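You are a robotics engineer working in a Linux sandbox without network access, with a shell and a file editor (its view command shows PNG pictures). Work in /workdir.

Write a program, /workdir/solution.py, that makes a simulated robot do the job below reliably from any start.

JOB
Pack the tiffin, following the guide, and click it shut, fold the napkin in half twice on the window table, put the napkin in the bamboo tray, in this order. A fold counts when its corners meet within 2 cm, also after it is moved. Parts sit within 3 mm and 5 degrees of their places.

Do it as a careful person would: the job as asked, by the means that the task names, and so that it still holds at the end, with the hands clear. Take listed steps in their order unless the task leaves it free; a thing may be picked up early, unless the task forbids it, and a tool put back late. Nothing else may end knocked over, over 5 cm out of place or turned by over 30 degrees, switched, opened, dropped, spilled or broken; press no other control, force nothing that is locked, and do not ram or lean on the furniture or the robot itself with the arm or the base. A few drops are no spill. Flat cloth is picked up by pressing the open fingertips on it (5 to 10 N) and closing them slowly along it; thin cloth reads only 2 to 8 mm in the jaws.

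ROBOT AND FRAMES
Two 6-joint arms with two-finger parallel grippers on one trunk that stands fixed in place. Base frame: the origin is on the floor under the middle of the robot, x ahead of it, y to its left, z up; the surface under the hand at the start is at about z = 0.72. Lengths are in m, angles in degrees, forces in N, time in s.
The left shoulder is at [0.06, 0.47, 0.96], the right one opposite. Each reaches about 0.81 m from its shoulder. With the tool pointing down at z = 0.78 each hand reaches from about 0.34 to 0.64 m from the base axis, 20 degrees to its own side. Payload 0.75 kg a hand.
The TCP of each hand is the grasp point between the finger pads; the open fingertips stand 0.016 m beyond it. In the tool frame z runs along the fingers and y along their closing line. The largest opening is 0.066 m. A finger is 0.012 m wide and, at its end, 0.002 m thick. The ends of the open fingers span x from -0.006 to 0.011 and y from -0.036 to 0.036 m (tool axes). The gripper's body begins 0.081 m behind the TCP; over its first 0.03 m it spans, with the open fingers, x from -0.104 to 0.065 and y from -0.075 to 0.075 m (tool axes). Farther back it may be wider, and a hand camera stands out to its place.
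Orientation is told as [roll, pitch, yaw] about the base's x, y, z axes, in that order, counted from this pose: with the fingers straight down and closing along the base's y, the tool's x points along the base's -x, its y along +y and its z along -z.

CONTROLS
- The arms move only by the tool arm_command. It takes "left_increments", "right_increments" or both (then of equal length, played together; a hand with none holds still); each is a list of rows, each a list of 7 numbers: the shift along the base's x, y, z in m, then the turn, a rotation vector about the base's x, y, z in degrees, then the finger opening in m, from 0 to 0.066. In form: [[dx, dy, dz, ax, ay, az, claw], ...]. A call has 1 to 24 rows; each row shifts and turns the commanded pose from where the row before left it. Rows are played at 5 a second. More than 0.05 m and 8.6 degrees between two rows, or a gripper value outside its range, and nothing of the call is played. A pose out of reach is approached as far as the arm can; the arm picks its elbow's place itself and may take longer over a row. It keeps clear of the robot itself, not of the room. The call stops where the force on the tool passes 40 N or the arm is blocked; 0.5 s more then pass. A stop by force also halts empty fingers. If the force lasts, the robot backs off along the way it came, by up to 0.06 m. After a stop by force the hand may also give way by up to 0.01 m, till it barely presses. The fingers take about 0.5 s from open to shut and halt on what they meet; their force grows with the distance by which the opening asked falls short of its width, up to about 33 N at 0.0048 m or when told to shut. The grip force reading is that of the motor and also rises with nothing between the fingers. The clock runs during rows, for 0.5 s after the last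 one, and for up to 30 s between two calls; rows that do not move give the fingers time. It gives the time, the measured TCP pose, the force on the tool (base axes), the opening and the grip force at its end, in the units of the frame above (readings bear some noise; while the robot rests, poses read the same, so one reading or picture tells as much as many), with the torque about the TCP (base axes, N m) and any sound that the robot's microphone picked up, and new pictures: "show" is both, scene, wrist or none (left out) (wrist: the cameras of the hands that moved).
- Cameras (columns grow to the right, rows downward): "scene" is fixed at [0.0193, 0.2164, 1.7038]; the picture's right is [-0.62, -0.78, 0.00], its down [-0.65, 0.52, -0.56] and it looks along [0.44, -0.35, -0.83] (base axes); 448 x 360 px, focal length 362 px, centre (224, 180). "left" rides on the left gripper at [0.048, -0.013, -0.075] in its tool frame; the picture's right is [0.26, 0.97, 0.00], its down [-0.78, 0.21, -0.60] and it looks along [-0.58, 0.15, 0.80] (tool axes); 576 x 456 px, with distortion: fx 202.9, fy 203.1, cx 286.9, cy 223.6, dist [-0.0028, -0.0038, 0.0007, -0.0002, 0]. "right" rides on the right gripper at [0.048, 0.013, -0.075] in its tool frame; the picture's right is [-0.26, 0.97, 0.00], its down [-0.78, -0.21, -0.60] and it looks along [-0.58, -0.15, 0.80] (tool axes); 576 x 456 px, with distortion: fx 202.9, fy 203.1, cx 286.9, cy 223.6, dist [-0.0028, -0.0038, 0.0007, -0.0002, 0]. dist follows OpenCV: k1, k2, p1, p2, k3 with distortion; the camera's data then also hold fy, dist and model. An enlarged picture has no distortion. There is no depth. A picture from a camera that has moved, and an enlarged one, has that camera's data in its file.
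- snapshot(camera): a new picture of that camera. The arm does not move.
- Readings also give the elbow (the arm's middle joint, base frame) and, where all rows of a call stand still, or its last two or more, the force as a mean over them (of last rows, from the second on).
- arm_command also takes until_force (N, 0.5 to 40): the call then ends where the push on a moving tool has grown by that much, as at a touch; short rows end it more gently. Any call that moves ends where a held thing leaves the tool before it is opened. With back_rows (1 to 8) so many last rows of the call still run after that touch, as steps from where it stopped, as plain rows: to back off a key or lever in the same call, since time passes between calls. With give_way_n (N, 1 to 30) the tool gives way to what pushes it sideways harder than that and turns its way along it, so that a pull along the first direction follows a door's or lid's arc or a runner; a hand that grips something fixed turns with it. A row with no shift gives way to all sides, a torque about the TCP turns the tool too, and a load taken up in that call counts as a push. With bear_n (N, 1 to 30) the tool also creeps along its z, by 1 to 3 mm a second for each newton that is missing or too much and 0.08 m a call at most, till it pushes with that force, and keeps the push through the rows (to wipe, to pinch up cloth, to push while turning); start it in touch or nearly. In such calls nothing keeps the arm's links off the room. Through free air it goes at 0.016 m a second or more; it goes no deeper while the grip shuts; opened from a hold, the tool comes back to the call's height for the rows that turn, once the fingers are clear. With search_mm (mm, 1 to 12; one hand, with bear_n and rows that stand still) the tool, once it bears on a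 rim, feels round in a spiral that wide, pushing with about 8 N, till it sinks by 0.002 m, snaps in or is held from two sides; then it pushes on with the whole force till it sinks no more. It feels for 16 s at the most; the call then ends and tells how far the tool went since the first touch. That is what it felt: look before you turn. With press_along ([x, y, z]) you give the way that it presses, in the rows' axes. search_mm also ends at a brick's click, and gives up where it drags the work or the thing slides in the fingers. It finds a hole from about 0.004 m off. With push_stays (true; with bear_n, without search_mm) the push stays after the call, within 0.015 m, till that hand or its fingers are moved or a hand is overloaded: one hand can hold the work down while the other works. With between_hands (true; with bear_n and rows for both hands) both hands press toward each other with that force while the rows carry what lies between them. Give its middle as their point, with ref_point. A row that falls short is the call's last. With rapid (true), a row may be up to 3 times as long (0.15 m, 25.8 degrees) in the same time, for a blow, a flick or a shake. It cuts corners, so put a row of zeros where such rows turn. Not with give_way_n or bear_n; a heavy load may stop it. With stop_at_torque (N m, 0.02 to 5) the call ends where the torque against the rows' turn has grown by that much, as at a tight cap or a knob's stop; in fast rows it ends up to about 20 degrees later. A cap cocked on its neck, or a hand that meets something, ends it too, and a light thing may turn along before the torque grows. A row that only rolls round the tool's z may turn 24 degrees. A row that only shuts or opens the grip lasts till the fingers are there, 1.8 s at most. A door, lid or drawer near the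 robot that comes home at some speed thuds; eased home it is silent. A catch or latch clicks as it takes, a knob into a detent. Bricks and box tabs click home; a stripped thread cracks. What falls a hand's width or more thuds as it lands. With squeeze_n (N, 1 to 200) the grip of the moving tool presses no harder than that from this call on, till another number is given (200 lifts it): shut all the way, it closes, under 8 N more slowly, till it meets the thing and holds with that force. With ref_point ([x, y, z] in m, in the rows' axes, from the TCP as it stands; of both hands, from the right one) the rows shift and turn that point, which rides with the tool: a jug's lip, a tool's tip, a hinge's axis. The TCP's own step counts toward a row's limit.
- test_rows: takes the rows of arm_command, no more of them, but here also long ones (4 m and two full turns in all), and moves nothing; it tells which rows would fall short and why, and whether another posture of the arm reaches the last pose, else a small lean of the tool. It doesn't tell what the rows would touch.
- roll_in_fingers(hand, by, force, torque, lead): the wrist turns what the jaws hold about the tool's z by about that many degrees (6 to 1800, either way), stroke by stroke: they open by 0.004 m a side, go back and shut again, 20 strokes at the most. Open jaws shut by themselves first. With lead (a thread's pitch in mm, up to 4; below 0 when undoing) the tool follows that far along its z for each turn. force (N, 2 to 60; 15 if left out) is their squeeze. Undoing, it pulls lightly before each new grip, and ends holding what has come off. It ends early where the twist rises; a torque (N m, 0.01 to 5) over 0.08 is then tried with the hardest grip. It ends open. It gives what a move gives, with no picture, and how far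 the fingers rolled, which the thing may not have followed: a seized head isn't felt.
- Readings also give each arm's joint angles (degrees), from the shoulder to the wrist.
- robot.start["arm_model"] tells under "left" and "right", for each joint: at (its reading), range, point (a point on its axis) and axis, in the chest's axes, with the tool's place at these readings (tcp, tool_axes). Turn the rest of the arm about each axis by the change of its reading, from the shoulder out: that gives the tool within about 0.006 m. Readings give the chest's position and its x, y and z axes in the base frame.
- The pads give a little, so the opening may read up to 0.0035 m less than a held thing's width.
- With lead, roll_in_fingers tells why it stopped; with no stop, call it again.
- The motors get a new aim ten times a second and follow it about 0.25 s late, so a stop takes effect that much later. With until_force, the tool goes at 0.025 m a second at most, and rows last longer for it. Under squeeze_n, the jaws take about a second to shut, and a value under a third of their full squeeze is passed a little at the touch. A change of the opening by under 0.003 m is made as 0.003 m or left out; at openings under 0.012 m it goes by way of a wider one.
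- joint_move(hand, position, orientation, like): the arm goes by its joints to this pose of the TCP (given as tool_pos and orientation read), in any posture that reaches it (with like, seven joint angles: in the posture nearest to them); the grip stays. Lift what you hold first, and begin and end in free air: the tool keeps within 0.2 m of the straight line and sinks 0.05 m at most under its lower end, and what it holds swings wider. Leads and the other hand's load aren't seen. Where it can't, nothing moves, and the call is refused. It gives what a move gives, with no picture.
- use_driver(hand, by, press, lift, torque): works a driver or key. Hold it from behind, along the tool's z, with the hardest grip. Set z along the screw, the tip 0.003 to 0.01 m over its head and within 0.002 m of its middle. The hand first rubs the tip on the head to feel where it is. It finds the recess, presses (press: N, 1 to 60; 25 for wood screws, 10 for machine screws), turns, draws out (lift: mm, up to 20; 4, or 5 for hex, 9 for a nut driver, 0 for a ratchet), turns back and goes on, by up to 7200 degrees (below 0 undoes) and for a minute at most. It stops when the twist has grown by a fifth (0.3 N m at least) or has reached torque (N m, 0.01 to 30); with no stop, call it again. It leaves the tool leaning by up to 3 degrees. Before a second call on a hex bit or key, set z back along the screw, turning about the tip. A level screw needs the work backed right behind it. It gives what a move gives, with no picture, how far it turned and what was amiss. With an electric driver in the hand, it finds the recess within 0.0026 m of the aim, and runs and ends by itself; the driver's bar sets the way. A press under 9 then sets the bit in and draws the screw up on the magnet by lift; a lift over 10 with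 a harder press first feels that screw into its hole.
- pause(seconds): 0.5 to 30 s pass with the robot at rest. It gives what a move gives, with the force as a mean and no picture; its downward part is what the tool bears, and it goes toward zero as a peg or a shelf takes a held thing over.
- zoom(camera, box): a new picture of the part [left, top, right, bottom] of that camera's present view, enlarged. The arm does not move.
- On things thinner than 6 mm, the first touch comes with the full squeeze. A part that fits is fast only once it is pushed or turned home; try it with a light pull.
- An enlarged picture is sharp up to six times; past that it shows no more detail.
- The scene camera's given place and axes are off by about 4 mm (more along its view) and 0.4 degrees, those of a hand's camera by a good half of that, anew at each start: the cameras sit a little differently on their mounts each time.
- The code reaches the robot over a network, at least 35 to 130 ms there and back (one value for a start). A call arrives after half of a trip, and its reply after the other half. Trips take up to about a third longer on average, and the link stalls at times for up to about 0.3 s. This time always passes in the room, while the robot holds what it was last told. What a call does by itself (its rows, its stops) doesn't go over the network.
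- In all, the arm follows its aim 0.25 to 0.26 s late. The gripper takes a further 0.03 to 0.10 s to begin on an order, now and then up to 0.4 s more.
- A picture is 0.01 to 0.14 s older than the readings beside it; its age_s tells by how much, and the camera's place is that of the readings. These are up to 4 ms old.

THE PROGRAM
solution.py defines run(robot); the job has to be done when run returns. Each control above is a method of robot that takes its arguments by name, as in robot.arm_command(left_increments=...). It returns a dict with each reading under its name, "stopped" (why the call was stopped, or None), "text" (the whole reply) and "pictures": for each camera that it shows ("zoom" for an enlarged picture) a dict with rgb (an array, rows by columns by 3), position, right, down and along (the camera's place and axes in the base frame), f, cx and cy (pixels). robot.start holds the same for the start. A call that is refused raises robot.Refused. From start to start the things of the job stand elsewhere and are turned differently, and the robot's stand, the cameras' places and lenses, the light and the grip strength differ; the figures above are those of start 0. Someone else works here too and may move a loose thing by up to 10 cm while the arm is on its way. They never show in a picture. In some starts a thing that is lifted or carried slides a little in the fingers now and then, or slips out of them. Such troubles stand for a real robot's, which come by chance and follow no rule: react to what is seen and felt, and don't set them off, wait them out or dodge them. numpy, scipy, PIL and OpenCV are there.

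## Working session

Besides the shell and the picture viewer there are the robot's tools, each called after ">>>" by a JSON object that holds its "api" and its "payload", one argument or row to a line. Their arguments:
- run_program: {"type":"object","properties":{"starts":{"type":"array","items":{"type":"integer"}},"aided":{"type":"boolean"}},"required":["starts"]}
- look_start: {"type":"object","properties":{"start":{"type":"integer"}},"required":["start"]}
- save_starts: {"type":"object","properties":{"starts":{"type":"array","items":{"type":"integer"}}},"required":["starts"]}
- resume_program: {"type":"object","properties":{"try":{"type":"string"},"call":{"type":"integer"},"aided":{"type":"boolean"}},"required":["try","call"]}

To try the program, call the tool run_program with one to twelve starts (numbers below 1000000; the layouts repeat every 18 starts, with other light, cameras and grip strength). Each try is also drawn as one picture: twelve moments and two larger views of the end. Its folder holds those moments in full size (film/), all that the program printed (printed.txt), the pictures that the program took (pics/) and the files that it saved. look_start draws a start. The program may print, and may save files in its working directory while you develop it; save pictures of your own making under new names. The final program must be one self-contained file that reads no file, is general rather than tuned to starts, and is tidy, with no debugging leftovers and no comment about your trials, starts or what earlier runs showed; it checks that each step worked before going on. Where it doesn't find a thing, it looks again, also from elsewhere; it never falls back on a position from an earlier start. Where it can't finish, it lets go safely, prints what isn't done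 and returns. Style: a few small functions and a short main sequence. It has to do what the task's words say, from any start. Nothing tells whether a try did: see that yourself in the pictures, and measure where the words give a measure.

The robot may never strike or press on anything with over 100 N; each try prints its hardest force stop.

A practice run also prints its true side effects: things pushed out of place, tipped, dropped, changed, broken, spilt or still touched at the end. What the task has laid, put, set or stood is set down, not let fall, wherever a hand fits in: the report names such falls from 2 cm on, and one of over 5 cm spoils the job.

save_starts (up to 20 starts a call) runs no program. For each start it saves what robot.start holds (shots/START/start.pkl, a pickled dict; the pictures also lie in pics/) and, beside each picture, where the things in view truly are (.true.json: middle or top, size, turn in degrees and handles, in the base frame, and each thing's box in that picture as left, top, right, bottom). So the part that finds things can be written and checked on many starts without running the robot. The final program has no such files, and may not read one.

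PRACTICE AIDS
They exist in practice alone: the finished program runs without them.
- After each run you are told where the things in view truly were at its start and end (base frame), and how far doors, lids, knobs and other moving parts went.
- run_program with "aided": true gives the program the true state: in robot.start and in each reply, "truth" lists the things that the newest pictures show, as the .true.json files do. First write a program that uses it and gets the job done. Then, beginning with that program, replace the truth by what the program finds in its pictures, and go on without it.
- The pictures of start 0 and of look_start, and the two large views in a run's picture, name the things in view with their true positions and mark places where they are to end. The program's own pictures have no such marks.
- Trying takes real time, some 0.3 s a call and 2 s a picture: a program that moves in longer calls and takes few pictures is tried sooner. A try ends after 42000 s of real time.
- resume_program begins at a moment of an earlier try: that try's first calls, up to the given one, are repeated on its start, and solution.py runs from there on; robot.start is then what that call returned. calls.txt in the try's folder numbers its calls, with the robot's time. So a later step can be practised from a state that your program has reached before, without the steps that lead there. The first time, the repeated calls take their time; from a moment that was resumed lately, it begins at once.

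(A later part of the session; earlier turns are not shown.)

```bash
cd /workdir && cat t_common.py t_naph.py t16.py t42.py build.sh
```

```text
import pickle, os
np.set_printoptions(suppress=True,precision=3,linewidth=200)
NAME={'laddoo sweet':'laddoo','roti roll':'roti','red tiffin tin':'red tin','green tiffin tin':'green tin','yellow rice tin':'yellow tin','tiffin lid':'lid','bamboo tray':'tray'}
D=np.radians
class Dev:
    def __init__(s,robot,state=None):
        s.robot=robot; s.T=[]; s.log=[]; s.last=''
        if hasattr(robot,'arm_command'):
            inner=robot.arm_command
            def logged(**o):
                r=inner(**o); odd=[l for l in r['text'].split('\n') if l.strip() and not l.startswith(('left_','right_','chest','t:','heard: snap','left joints allow','right joints allow','stops so far'))]
                if odd and odd[0][:25]!=s.last: print('  !! t=%.1f'%r['t'],[l[:110] for l in odd])
                s.last=odd[0][:25] if odd else s.last
                return r
            robot.arm_command=logged
        if state:
            st=pickle.load(open(state,'rb')); now=robot.start; robot.start=dict(now,arm_model=st['model']); s.T=st['T']; s.board=st['board']
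        s.R,s.L=Arm(robot,'right'),Arm(robot,'left'); s.note(robot.start)
        if state: s.R.offsets,s.R.mount=st['R']; s.L.offsets,s.L.mount=st['L']; s.R.opening=st.get('opening',OPEN)
    def note(s,r):
        new=r.get('truth',[]); s.T=[o for o in s.T if o['name'] not in [n['name'] for n in new]]+new
    def look(s,arm=None,tag=''):
        arm=arm or s.R; r=s.robot.snapshot(camera=arm.side); s.note(r); s.log.append(dict(tag=tag,side=arm.side,q=arm.q.copy(),width=arm.width,pic=r['pictures'][arm.side],truth=r.get('truth'))); return View(r['pictures'][arm.side],arm)
    def scene(s,P=None,half=0.1):
        if P is None: r=s.robot.snapshot(camera='scene')
        else:
            s.sv=v=View(s.robot.snapshot(camera='scene')['pictures']['scene']) if not hasattr(s,'sv') else s.sv; u=v.project(np.array(P)); h=half*v.f/np.linalg.norm(v.pos-P)
            r=s.robot.zoom(camera='scene',box=[max(0,u[0]-h*1.25),max(0,u[1]-h),min(448,u[0]+h*1.25),min(360,u[1]+h)])
        s.note(r); return r
    def true(s,name): return [o for o in s.T if name in (NAME.get(o['name']),o['name']) and o['name']!='tray']
    def show(s,name): print('   truth',name,[(o['centre'],o.get('yaw'),o.get('tilt')) for o in s.true(name)])
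    def thing(s,o):
        tb=s.true('blue board')[0]; k=NAME[o['name']]
        p=on_board(s.board,(at(o['centre'],0)-at(tb['centre'],0))@turn(D(tb['yaw']+90)*UP)); p[2]=o['foot_top_z'][0]+SHAPES[k].height
        return Thing(k,p,D(o['yaw']+90))
    def calib(s):
        R=s.R; b=find_board(View(s.robot.start['pictures']['scene'])); V=[]
        for dx,dy,z,yaw,lean,w in [(0.02,0.17,0.98,0,-15,.066),(0.02,-0.12,0.98,0,-15,.04),(-0.03,-0.12,0.92,-70,0,.066),(-0.03,-0.02,0.92,-100,0,.04),(-0.05,0.05,0.92,80,0,.066),(0.02,0.2,0.9,20,0,.04)]:
            R.opening=w; R.move(at(b[:2]+[dx,dy],z),hand_pose(D(yaw),D(lean),D(yaw))); V.append(s.look(tag='survey'))
        s.board,n,e=calibrate(V,b); s.V=V; print('calib',n,round(e,2))
    def st(s,tag='',arm=None):
        A=arm or s.R; r=A.reply; print(tag,'pos',(A.pos*1e3).round(1),'tilt',np.degrees(A.rot[:2,2]).round(1),'F',A.force,'w',A.width,'gf',r[A.side+'_grip_force'],r['stopped'],[l for l in r['text'].split('\n') if not l.startswith(('left','right','chest','t:'))])
    def save(s):
        pickle.dump(dict(model=s.robot.start['arm_model'],T=s.T,board=s.board if hasattr(s,'board') else None,R=(s.R.offsets,s.R.mount),L=(s.L.offsets,s.L.mount),log=s.log,opening=s.R.opening),open('state.pkl','wb'))
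def corners(d):
    return np.array(d.true('napkin')[0]['own_corners'])
def nap(d,tag=''):
    if not d.true('napkin'): return
    o=d.true('napkin')[0]; print('   nap',tag,(np.array(o['own_corners'])*1e3).round().astype(int).tolist(),o['top_z'],o['lies_open'])
def calibL(d):
    L,R=d.L,d.R; V=list(d.V)
    for x,y,z,yaw in [(0.36,0.0,0.9,-90),(0.36,0.04,0.92,40)]:
        R.move(*R.reaching(np.array([x,y,z]),hand_pose(D(yaw)))); V.append(d.look(R,tag='right'))
    R.move(np.array([.3,-.42,.95]),hand_pose(0))
    for x,y,z,yaw,lean,w in [(0.36,0.02,0.96,-90,0,.066),(0.45,0.06,0.9,-120,0,.04),(0.33,-0.06,0.92,-50,15,.066),(0.33,0.08,0.95,0,0,.04),(0.38,0.12,0.86,70,0,.066)]:
        L.opening=w; L.move(np.array([x,y,z]),hand_pose(D(yaw),D(lean),D(yaw))); V.append(d.look(L,tag='left'))
    d.board,n,e=calibrate(V,d.board); print('calibL',n,round(e,2))
def mine(d,p):
    tb=d.true('blue board')[0]; p=np.array(p,float)
    return on_board(d.board,(p-at(tb['centre'],0))@turn(D(tb['yaw']+90)*UP))

def P(x,y,z): return np.array([x,y,z],float)
X,Y=P(1,0,0),P(0,1,0)
def shot(d,tag,pic=True):
    if pic: d.scene(P(.38,-.05,.75),.25)
    nap(d,tag); print('     L',(d.L.tip*1e3).round(),d.L.width,'R',(d.R.tip*1e3).round(),d.R.width,d.L.reply['stopped'] or d.R.reply['stopped'] or '')
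def hook(d):
    def look(arm):
        v=d.look(arm); nap(d); return v
    globals()['look']=look
DRY=bool(os.environ.get('DRY'))
def napkin_hooks(d):
    L,R=d.L,d.R; d.n=0; d.ims=[]; m=lambda v:str((np.array(v)*1e3).round().astype(int).tolist()).replace(' ',''); d.stage=1; p=lambda *a:print(*a,end=' ')
    def pic(tag,q=P(.39,-.05,.76),h=.2):
        add(d.scene(q,h)['pictures']['zoom']['rgb'])
    def add(im):
        d.ims.append(cv2.resize(im[...,::-1].clip(0,255).astype(np.uint8),(280,224))); n=(len(d.ims)+4)//5
        cv2.imwrite('m.png',np.vstack([np.hstack((d.ims+[d.ims[0]*0]*5)[5*i:5*i+5]) for i in range(n)]))
    def dbg(tag,*a):
        if DRY and os.environ.get('V') and tag in('shut','hang','down','edge'): print(tag,*['%s %s q%s z%s'%(A.side[0],m(A.tip),np.degrees(A.q).round().astype(int),A.rot[:,2].round(2)) for A in (L,R)])
        if DRY or tag in('above',): return
        if tag=='survey': return p('box',m(a[0].middle[:2]),m(a[0].sides),round(np.degrees(a[0].angle)))
        if tag=='slid': return p('rest',m(a[0][:2]))
        if tag=='hover': return np.linalg.norm(list(a[0].values()))>.008 and p('hov',m([v[:2] for v in a[0].values()]))
        if tag=='edge': return p('edge',m(a[2].axes@a[0]),m(a[2].axes@a[1]))
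        if tag=='see':
            R_=R if d.stage==3 or R.tip[2]<.745 else L; v=d.look(R_,a[0]); a[0] in('ruck','rise','press','pre','back','g') or add(v.rgb[90:290,170:420]); c=corners(d); y=unit(at(R_.rot[:,1],0))
            if a[0]=='press': d.c0=c
            if a[0] in('press','ruck','rise'): return
            return p(a[0],m(np.abs((d.c0-R_.tip)@y)-np.abs((c-R_.tip)@y)))
        if tag=='closed': return p('up%.0f'%(a[0]*1e3))
        if tag=='pressed': return p(''.join('%s%+.0f'%(A.side[0],v*1e3) for A,v in a[0].items()))
        if tag=='shut': return p('w',*['%.1f'%(A.width*1e3) for A in a[0]])
        if tag=='lifted':
            for A in a[0]: d.look(A,tag)
            return p('w',*['%.1f'%(A.width*1e3) for A in a[0]])
        pic(tag,at(R.tip,.75)+.02*Y if d.stage>1 else P(.39,0,.75),.14 if d.stage>1 else .18)
        c=corners(d); B=np.array([heading(a[0]),heading(a[0]+np.pi/2),UP]); k=[2] if tag=='hang' else [0,1]
        if tag=='down': return
        if d.stage==1: p(tag,m([(B@(c[1]-c[2]))[k],(B@(c[0]-c[3]))[k]]))
        else: p(tag,m(((c-c.mean(0))@B.T*[-1,1,1])[[2,1,0,3]].T[[0,1,2] if tag=='hang' else [0,1]]))
        if tag=='left': print('MAX%d %d'%(d.stage,round(1e3*max(np.linalg.norm(u-q) for u in c for q in c if d.stage>1 or np.linalg.norm(u-q)<.1))),'t=%.0f'%max(R.reply['t'],L.reply['t'])); d.stage+=1
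    globals().update(DEBUG=dbg,nap=lambda *a:None); d.pic=pic
    if DRY:
        y=float(os.environ.get('YAW',0)); bx=lambda p,s,a:Box(p,np.array(s),a,turn(a*UP).T[:2]); d.boxes=[bx(P(*eval(os.environ.get('AT','.4,.07')),.72),(.26,.26),y),bx(FIRST_END-.058*heading(FIRST_WAY),(.13,.26),FIRST_WAY+y/3),bx(P(.39,.05,.72),(.13,.13),FIRST_WAY)]
        class Fake:
            def __init__(s,*a): pass
            def box(s,n): return d.boxes[0]
            def recentre(s,b): d.boxes=[k for k in d.boxes if k is not b]; return b.middle
        globals().update(Cloth=Fake,stripes=lambda *a:0)
def park(A): A.move(*A.reaching(P(.33,np.sign(A.shoulder[1])*.3,.95),hand_pose(np.sign(A.shoulder[1])*.5)))
def napkin_steps(d,steps):
    L,R=d.L,d.R; edge=d.board[0]-.22; napkin_hooks(d); d.stage=steps[0]; tray=d.thing(d.true('bamboo tray')[0]); reds=(1,-1)
    if 1 in steps:
        box,view=survey(L,P(edge+.2,.1,TABLE_Z)); print('ph',[round(1e3*stripes(view,box.middle,a,.1)) for a in box.axes],end=' ')
        for _ in range(3):
            if line_ends(L,R,box): break
            mid=P(max(.39,edge+.16),.08,TABLE_Z); slide_napkin(L,box.middle,mid-box.middle); box,_=survey(L,mid)
        first_fold(L,R,box,reds[0]); park(L)
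    if 2 in steps:
        box,_=survey(R,FIRST_END-.06*heading(FIRST_WAY),FIRST_WAY); second_fold(L,R,box,-reds[1]); park(L)
    if 3 in steps:
        box,_=survey(R,SECOND_END-.06*heading(SECOND_WAY),SECOND_WAY-np.pi/2); put_napkin(R,box,d.thing(d.true('bamboo tray')[0]))
        if not DRY: print('in tray',((corners(d).mean(0)-d.true('bamboo tray')[0]['centre'])*1e3).round())
VAR=eval(open('/workdir/var.txt').read())
def run(robot):
    k=int(open('/workdir/k.txt').read() or 0); DRY or open('/workdir/k.txt','w').write(str(k+1)); V=VAR[int(os.environ.get('K',k))%len(VAR)]; print(V,end=' '); globals().update(V)
    d=Dev(robot); L,R=d.L,d.R; hook(d)
    try:
        L.move(P(.3,.3,.95)); d.calib(); b=d.board.copy(); calibL(d); napkin_steps(d,V.get('steps',(1,2)))
    except Trouble as e:
        print("TROUBLE",e)
        if DRY: print(np.degrees(R.q),R.pos,np.degrees(L.q),L.pos); raise
    finally: d.save()
CASES={19:(P(.386,.033,TABLE_Z),-149),28:(P(.390,.036,TABLE_Z),-148),18:(P(.383,.031,TABLE_Z),-149)}
VAR=eval(open('/workdir/var.txt').read())
def second_fold(left, right, box, red, pre, wide, ruck, alone, rise):
    (inward, across), back = box.axes, box.angle + np.pi
    right.opening, left.opening, red = 0.04, wide, red * across
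    poses = {right: right.reaching(box.middle + RIN * inward, hand_pose(box.angle, RLEAN, back), back),
             left: left.reaching(box.middle - 0.045 * inward, hand_pose(back, 0.27, box.angle), box.angle + np.pi / 2)}
    aims=hover(poses, box, red)
    press_astride({left:aims[left]} if alone else aims, red)
    arms=[left] if alone else [right,left]
    play({arm: [levelling(arm)] + [[0] * 6 + [arm.opening]] * 4 for arm in arms}, **PRESS)
    DEBUG("see", "press")
    for _ in range(pre):
        w={arm:arm.opening for arm in arms}
        stroke({arm: [*w[arm] - np.linspace(0, .016, 5)[1:], w[arm]-.016] for arm in arms}); DEBUG("see","pre")
        stroke({arm: [*w[arm] - np.linspace(.016, 0, 5)[1:], w[arm]] for arm in arms}); DEBUG("see","back")
    stroke({arm: [*arm.opening - np.linspace(0, ruck, 5)[1:], arm.opening-ruck] for arm in arms})
    DEBUG("see", "g")
    if rise:
        lift_off([left], rise); left.grip(0.0, 3)
    else: pinch_layer([left], .006)
    DEBUG("see", "shutL"); DEBUG("shut", [left], [])
    if alone: press_astride({right:aims[right]}, red)
    pinch_layer([right], 0.006)
    DEBUG("see", "right")
    DEBUG("shut", [left, right], [])
    half = at(left.tip - right.tip, 0) * 0.5
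    drape({left: (half, poses[left][1]), right: (-half, poses[right][1])}, box.angle + np.pi / 2, SECOND_END, box.angle + np.pi / 2, SECOND_PATH)
    let_go(poses, box.angle + np.pi / 2)
    DEBUG("left", box.angle + np.pi / 2)
def run(robot):
    k=int(open('/workdir/k.txt').read()); DRY or open('/workdir/k.txt','w').write(str(k+1)); S,*V=VAR[k%len(VAR)]; print(S,V,end=' ')
    d=Dev(robot,'/workdir/data/s89_%d.pkl'%S); L,R=d.L,d.R; napkin_hooks(d); d.stage=2
    if DRY: R.move(*R.reaching(P(.38,0,.94),hand_pose(1.5))); L.move(P(.33,.3,.96),hand_pose(.5))
    an=D(CASES[S][1]); box=Box(CASES[S][0],np.array([.13,.26]),an,turn(an*UP).T[:2])
    second_fold(L,R,box,1,*V)
    park(L); R.move(P(.33,-.4,.95),hand_pose(-1)); DRY or d.pic('end',P(.38,.06,.72),.12)
    d.save()
#!/bin/bash
# usage: build.sh [tail]   (default: src/90_main.py)
cd /workdir; cat src/[1-8]*.py > lib.py; cat lib.py ${1:-src/90_main.py} > solution.py; python3 -m py_compile solution.py
```

```bash
cd /workdir && cat src/10_head.py src/20_arm.py src/30_view.py
```

```text
"""Pack the tiffin, fold the napkin twice and lay it in the bamboo tray."""
import re
from collections import namedtuple
from itertools import product

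import cv2
import numpy as np
from scipy.ndimage import map_coordinates
from scipy.optimize import least_squares
from scipy.spatial import cKDTree
from scipy.spatial.transform import Rotation

TABLE_Z, BOARD_Z, TRAY_FLOOR = 0.720, 0.729, 0.733
BOARD_HALF = np.array([0.165, 0.300])
OPEN = 0.066
TIP = np.array([0.004, 0.0, 0.016])            # the fingertips' middle, in tool axes
UP = np.array([0.0, 0.0, 1.0])
DOWN_POSE = np.diag([-1.0, 1.0, -1.0])


class Trouble(Exception):
    """A step that cannot be finished."""


class Mishap(Trouble):
    """Something went wrong, and the step may be tried again."""


# ---------------------------------------------------------------- geometry

def turn(vector):
    return Rotation.from_rotvec(vector).as_matrix()


def turn_between(a, b):
    """The rotation vector, in base axes, that takes orientation a to b."""
    return Rotation.from_matrix(b @ a.T).as_rotvec()


def heading(angle):
    return np.array([np.cos(angle), np.sin(angle), 0.0])


def bearing(vector):
    return np.arctan2(vector[1], vector[0])


def wrap(angle, period=2 * np.pi):
    return (angle + period / 2) % period - period / 2


def unit(v):
    return v / np.linalg.norm(v, axis=-1, keepdims=True)


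def limited(vector, most):
    return vector * most / max(most, np.linalg.norm(vector))


def at(point, z):
    return np.array([point[0], point[1], z])


def gap(a, b):
    """The distance between two points on the plan."""
    return float(np.hypot(a[0] - b[0], a[1] - b[1]))


def leaning(lean, toward):
    """The turn that swings a hand's fingertips by an angle toward a bearing."""
    return turn(lean * np.cross(heading(toward), UP))


def hand_pose(yaw, lean=0.0, toward=0.0):
    """Fingers down, turned by yaw, and then leant."""
    return leaning(lean, toward) @ turn(yaw * UP) @ DOWN_POSE


def tip_pose(tip, rot):
    """The pose of the TCP that puts the fingertips at tip."""
    return tip - rot @ TIP, rot

# ---------------------------------------------------------------- arms

class Arm:
    """One arm. Poses are true ones: the readings corrected by the calibrated joint offsets."""
    JOINTS = [0, 1, 3, 4, 5, 6]
    FRICTION = np.radians([0.27, 0.60, 0.42, 0.12, 0.18, 0.22])   # command lead that starts a joint

    def __init__(self, robot, side):
        self.robot, self.side = robot, side
        model, chest = robot.start["arm_model"][side], np.array(robot.start["chest position"])
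        self.zero = np.radians(model["at"])[self.JOINTS]
        self.limits = np.radians(model["range"])[self.JOINTS]
        self.points = np.array(model["point"])[self.JOINTS] + chest
        self.axes = unit(np.array(model["axis"])[self.JOINTS])
        self.tcp = np.array(model["tcp"]) + chest
        self.tool = Rotation.from_matrix(np.transpose(model["tool_axes"])).as_matrix()
        self.shoulder = self.points[1]
        self.offsets, self.mount, self.lead = np.zeros(6), np.zeros(6), np.zeros(6)
        self.opening = OPEN
        self.read(robot.start)

    def forward(self, q):
        """Tool position, orientation and Jacobian at joint angles q."""
        rot, shift, axes, points = np.eye(3), np.zeros(3), [], []
        for axis, point, step in zip(self.axes, self.points, turn(self.axes * (q - self.zero)[:, None])):
            axes.append(rot @ axis)
            points.append(rot @ point + shift)
            shift, rot = rot @ (point - step @ point) + shift, rot @ step
        pos = rot @ self.tcp + shift
        return pos, rot @ self.tool, np.hstack([np.cross(axes, pos - points), axes]).T

    def inverse(self, pos, rot, q):
        for _ in range(30):
            p, r, jac = self.forward(q)
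            error = np.r_[pos - p, turn_between(r, rot)]
            if np.abs(error).max() < 2e-5:
                return q
            step = np.linalg.solve(jac.T @ jac + 1e-5 * np.eye(6), jac.T @ error)
            q = q + step / max(1.0, np.abs(step).max() / 0.4)
        return None

    def read(self, reply):
        self.reply = reply
        rot = Rotation.from_euler("xyz", reply[f"{self.side}_orientation"], degrees=True).as_matrix()
        q = np.radians(reply[f"{self.side}_joint angles"])[self.JOINTS]
        pos, model_rot, jac = self.forward(q)
        error = np.r_[reply[f"{self.side}_tool_pos"] - pos, turn_between(model_rot, rot @ DOWN_POSE)]
        weight = np.array([1, 1, 1, 0.1, 0.1, 0.1])
        self.q = q + np.linalg.lstsq(np.vstack([jac * weight[:, None], 0.1 * np.eye(6)]),
                                     np.r_[error * weight, np.zeros(6)], rcond=None)[0]
        self.width, self.squeeze = reply[f"{self.side}_width"], reply[f"{self.side}_grip_force"]
        self.force = np.array(reply[f"{self.side}_ft_force"])

    @property
    def pos(self):
        return self.forward(self.q + self.offsets)[0]

    @property
    def rot(self):
        return self.forward(self.q + self.offsets)[1]

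    @property
    def tip(self):
        """The middle between the fingertips."""
        return self.pos + self.rot @ TIP

    def trace(self, poses, q=None):
        """Joint readings along a list of poses, or None if the arm cannot follow them."""
        path = [(self.q if q is None else q) + self.offsets]
        for pos, rot in poses:
            path.append(self.inverse(pos, rot, path[-1]))
            if path[-1] is None or (np.abs(path[-1] - self.offsets - self.limits.T) < 0.005).any():
                return None
        return np.array(path[1:]) - self.offsets

    def line(self, pos, rot, step=0.03):
        """Poses on the straight way from here to a pose; the wrist rolls the way that its range allows."""
        p, r = self.pos, self.rot
        goal = self.posture(pos, rot)
        roll = 0.0 if goal is None else (goal - self.q - self.offsets)[5] * (self.axes[5] @ self.tool[:, 2])
        spin = turn_between(r @ turn(roll * UP), rot)
        angle = np.linalg.norm(spin + roll * r[:, 2]) if abs(roll) < 0.3 else np.linalg.norm(spin) + abs(roll)
        count = int(max(np.linalg.norm(pos - p) / step, angle / np.radians(7))) + 1
        return [(p + (pos - p) * k, turn(spin * k) @ r @ turn(roll * k * UP)) for k in np.arange(1, count + 1) / count]

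    def posture(self, pos, rot, margin=0.03):
        """The joint angles, elbow up and wrist bent, that reach a pose with this much to spare; or None."""
        q = np.array([0.0, 0.3, 1.5, 0.0, 1.2, 0.0])
        q[0] = self.axes[0, 2] * bearing(pos - 0.2 * rot[:, 2] - self.shoulder)
        _, near, jac = self.forward(q)
        q[5] = turn_between(near, rot) @ jac[3:, 5]
        q = self.inverse(pos, rot, q)
        if q is None:
            return None
        q[5] = wrap(q[5])
        inside = (np.abs(q - self.offsets - self.limits.mean(1)) < np.ptp(self.limits, axis=1) / 2 - margin).all()
        return q if inside and q[4] > 0.15 else None

    def reaching(self, tip, rot, toward=None):
        """The pose with the fingertips at tip, leant from rot toward a bearing no more than the reach asks."""
        toward = bearing(tip - self.shoulder) if toward is None else toward
        for lean in np.arange(0, 1.0, 0.04):
            pose = tip_pose(tip, leaning(lean, toward) @ rot)
            q = self.posture(*pose, margin=0.1)
            if q is not None and q[2] > 0.7:
                return pose
        return tip_pose(tip, rot)

    def rows(self, path):
        """Increments along a joint path, each joint led by its friction; and the last aim."""
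        last, rows = self.q, []
        pos, rot, _ = self.forward(last + self.lead)
        for q in path:
            self.lead = np.clip(self.lead + 8 * (q - last), -self.FRICTION, self.FRICTION)
            p, r, _ = self.forward(q + self.lead)
            shift, spin = limited(p - pos, 0.049), limited(turn_between(rot, r), 0.148)
            rows.append([*shift, *np.degrees(spin), self.opening])
            last, pos, rot = q, pos + shift, turn(spin) @ rot
        return rows, last + self.lead

    def follow(self, poses, **options):
        return follow({self: poses}, **options)

    def move(self, pos, rot=None, step=0.03, within=None, **options):
        """Go straight to a pose; with `within`, correct until the TCP is that near."""
        rot = self.rot if rot is None else rot
        self.follow(self.line(pos, rot, step), **options)
        for _ in range(6 if within else 0):
            if np.linalg.norm(self.pos - pos) < within:
                break
            self.follow(self.line(pos, rot, step))
        return self.reply

    def grip(self, opening, rows=1, **options):
        """Take the fingers to an opening in so many rows."""
        start, self.opening = min(self.width, OPEN), opening
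        return play({self: [[0] * 6 + [w] for w in np.linspace(start, opening, rows + 1)[1:]]}, **options)


def play(rows, **options):
    """Play the rows of one arm, or of both at once; "short" tells after which row an arm fell short."""
    arms = list(rows)
    for first in range(0, len(rows[arms[0]]), 24):
        increments = {f"{arm.side}_increments": rows[arm][first:first + 24] for arm in arms}
        reply = arms[0].robot.arm_command(**increments, **options)
        short = re.search(r"out of reach.*?row (\d+)", reply["text"])
        reply["short"] = short and first + int(short[1])
        if reply["stopped"] or short:
            break
    for arm in arms:
        arm.read(reply)
    return reply


def follow(poses, **options):
    """Take one arm, or both in step, through closely spaced poses."""
    plans = {}
    for arm, way in poses.items():
        path = arm.trace(way)
        if path is None:
            raise Mishap(f"the {arm.side} arm cannot reach {np.round(way[-1][0], 3)}")
        plans[arm] = arm.rows(path)
    reply = play({arm: rows for arm, (rows, _) in plans.items()}, **options)
    for arm, (_, aim) in plans.items():
        arm.lead = np.clip(aim - arm.q, -1.3 * arm.FRICTION, 1.3 * arm.FRICTION) * (not reply["stopped"] and not reply["short"])
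    if reply["stopped"]:
        raise Mishap(reply["stopped"])
    if reply["short"] and len(poses) > 1 and any(np.linalg.norm(arm.pos - way[reply["short"] - 1][0]) > 0.015 for arm, way in poses.items()):
        raise Mishap("the hands cannot keep in step")
    if reply["short"] and reply["short"] < len(way):
        return follow({arm: way[reply["short"]:] for arm, way in poses.items()}, **options)
    return reply


def sweep(ways, step=0.02):
    """Take one arm, or both in step, through poses that may lie far apart."""
    last, poses = [(arm.pos, arm.rot) for arm in ways], {arm: [] for arm in ways}
    for goals in zip(*ways.values()):
        legs = [(pos, rot, goal[0] - pos, turn_between(rot, goal[1])) for (pos, rot), goal in zip(last, goals)]
        count = 1 + int(max(max(np.linalg.norm(shift) / step, np.linalg.norm(spin) / 0.11) for *_, shift, spin in legs))
        for arm, (pos, rot, shift, spin) in zip(ways, legs):
            poses[arm] += [(pos + shift * k, turn(spin * k) @ rot) for k in np.arange(1, count + 1) / count]
        last = goals
    return follow(poses)


def settle(goals, within=0.002):
    """Bring one hand, or both, to rest at poses."""
    for _ in range(5):
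        sweep({arm: [goal] for arm, goal in goals.items()})
        if all(np.linalg.norm(arm.pos - pos) < within for arm, (pos, _) in goals.items()):
            break

# ---------------------------------------------------------------- pictures

# One finger in tool axes, y counted outward from the jaw's face: its outline, and the
# three straight edges that the hand camera sees against the room.
FINGER_PARTS = ([(0.009, 0, 0.016), (-0.001, 0, 0.016), (0.009, 0.002, 0.016),
                 (-0.023, 0.004, -0.055), (0.019, 0.003, -0.036), (0.019, 0.021, -0.036)],
                [(0.026, 0.003, -0.041), (0.026, 0.028, -0.041), (-0.021, 0.004, -0.05), (0.026, 0.006, -0.06),
                 (0.026, 0.028, -0.06), (-0.018, 0.005, -0.078), (0.018, 0.028, -0.074)])
FINGER_EDGES = np.array([[(-0.0011, -0.0006, 0.0144), (-0.0209, 0.0045, -0.0447)],
                         [(0.0087, -0.0003, 0.0153), (-0.0005, -0.0007, 0.0144)],
                         [(0.0083, 0.0018, 0.0155), (0.0170, 0.0168, -0.0247)]])


def finger_points(points, side, width):
    return (np.asarray(points) + [0, width / 2, 0]) * [1, side, 1]


class View:
    """A picture without distortion, and the true place of its camera."""

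    def __init__(self, picture, arm=None):
        self.f, self.middle = picture["f"], np.array([picture["cx"], picture["cy"]]) - 0.5
        rgb = np.asarray(picture["rgb"], np.float32)
        if picture.get("dist") is not None:
            lens = [np.array([[self.f, 0, self.middle[0]], [0, fy, self.middle[1]], [0, 0, 1]])
                    for fy in (picture.get("fy", self.f), self.f)]
            rgb = cv2.undistort(rgb, lens[0], np.array(picture["dist"], float), None, lens[1])
        self.rgb = cv2.GaussianBlur(rgb, (0, 0), 0.7)
        self.pos = np.array(picture["position"], float)
        self.rot = Rotation.from_matrix(np.transpose([picture[k] for k in ("right", "down", "along")])).as_matrix()
        self.free = np.zeros(rgb.shape[:2], np.float32)
        self.free[3:-3, 3:-3] = 1
        self.layers = np.dstack([self.tints(), 0.5 * self.warmth(), 0.25 * np.log(self.light() + 20)])
        self.arm = arm
        if arm:
            self.q, self.width = arm.q, arm.width
            pos, rot, _ = arm.forward(self.q)
            self.seat = (self.pos - pos) @ rot, rot.T @ self.rot
            self.place(arm.offsets, arm.mount)
            for side in (-1, 1):
                for part in FINGER_PARTS:
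                    self.hide(self.from_tool(finger_points(part, side, self.width)), self.f / 50)

    def place(self, offsets, mount):
        self.tcp, self.tool, _ = self.arm.forward(self.q + offsets)
        self.pos = self.tcp + self.tool @ (self.seat[0] + mount[:3])
        self.rot = self.tool @ turn(mount[3:]) @ self.seat[1]

    def from_tool(self, points):
        return self.tcp + points @ self.tool.T

    def project(self, points):
        local = (points - self.pos) @ self.rot
        return self.f * local[..., :2] / np.maximum(local[..., 2:], 1e-3) + self.middle

    def ground(self, pixels, z):
        """Where the rays of these pixels meet the level z."""
        flat = (np.asarray(pixels) - self.middle) / self.f
        rays = np.concatenate([flat, np.ones_like(flat[..., :1])], -1) @ self.rot.T
        return self.pos + rays * (z - self.pos[2]) / np.minimum(rays[..., 2:], -1e-3)

    def hide(self, points, margin=0):
        """Mark what lies behind the hull of these points as not seen."""
        hull = cv2.convexHull(np.int32(np.clip(self.project(points), -3000, 3000)))
        cv2.fillConvexPoly(self.free, hull, 0)
        cv2.polylines(self.free, [hull], True, 0, 1 + int(2 * margin))

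    def light(self):
        return self.rgb.mean(2)

    def warmth(self):
        """From about -0.3 (the board) over 0 (steel) and 0.4 (wood) to 0.7 (a laddoo)."""
        return (self.rgb[..., 0] - self.rgb[..., 2]) / (self.rgb[..., 0] + self.rgb[..., 2] + 10)

    def tints(self):
        """Red against blue and green against both, in units of the light around."""
        red, green, blue = np.moveaxis(self.rgb, 2, 0)
        around = cv2.blur(self.light(), (31, 31)) + 30
        return np.dstack([(red - blue) / around, (2 * green - red - blue) / around])


def look(arm):
    """A new view from a hand's camera."""
    return View(arm.robot.snapshot(camera=arm.side)["pictures"][arm.side], arm)


def overview(robot, centre, half):
    """An enlarged view from the scene camera of what lies this near to a point."""
    scene = View(robot.start["pictures"]["scene"])
    pixels = scene.project(centre + half * np.array([heading(a) for a in np.arange(8) * np.pi / 4]))
    size = scene.rgb.shape[1::-1]
    box = [*np.clip(pixels.min(0), 0, size), *np.clip(pixels.max(0), 0, size)]
    return View(robot.zoom(camera="scene", box=[float(side) for side in box])["pictures"]["zoom"])


def sample(image, pixels):
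    """An image's values at pixels of any shape; zero outside it."""
    if image.ndim == 3:
        return np.stack([sample(image[..., k], pixels) for k in range(image.shape[2])], -1)
    return map_coordinates(image, [pixels[..., 1], pixels[..., 0]], order=1)


def normals(pixels, inside):
    """Unit normals of a convex outline in a picture, pointing away from a pixel inside."""
    along = np.gradient(pixels, axis=0)
    across = unit(along[:, ::-1] * [1, -1] + 1e-9)
    return across * np.sign(((pixels - inside) * across).sum(1, keepdims=True))


def find_edges(image, pixels, outward, reach, least):
    """The steepest step within reach of each pixel along its normal, and whether it is clear.

    A grey image has to rise outward. In a view's layers any change counts, but growing light less.
    """
    steps = np.arange(-reach - 1.5, reach + 1.6, 0.5)
    profile = sample(image, pixels[:, None] + outward[:, None] * steps[:, None])
    rise = profile[:, 4:] - profile[:, :-4]
    if rise.ndim == 3:
        rise[..., -1] = np.minimum(rise[..., -1], 0.4 * rise[..., -1])
        rise = np.linalg.norm(rise, axis=2)
    best, rows = rise[:, 1:-1].argmax(1) + 1, np.arange(len(pixels))
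    before, peak, after = rise[rows, best - 1], rise[rows, best], rise[rows, best + 1]
    shift = steps[best + 2] + 0.25 * (after - before) / np.maximum(2 * peak - before - after, 1e-6)
    clear = (peak > least) & (peak >= np.maximum(before, after))
    return pixels + outward * np.where(clear, shift, 0)[:, None], clear


def finger_marks(view, reach):
    """Points on the fingers' edges in tool axes, the pixels that show them, and their normals."""
    points, found, across, light = [], [], [], view.light()
    for side in (-1, 1):
        inside = view.project(view.from_tool(finger_points((0.002, 0.003, -0.005), side, view.width)))
        for (a, b), count in zip(FINGER_EDGES, (10, 4, 10)):
            edge = finger_points(a + (b - a) * np.linspace(0.2, 0.8, count)[:, None], side, view.width)
            pixels = view.project(view.from_tool(edge))
            outward = normals(pixels, inside)
            pixels, clear = find_edges(np.sqrt(light), pixels, outward, reach, 1.0)
            points.append(edge[clear]), found.append(pixels[clear]), across.append(outward[clear])
    return np.vstack(points), np.vstack(found), np.vstack(across)
```

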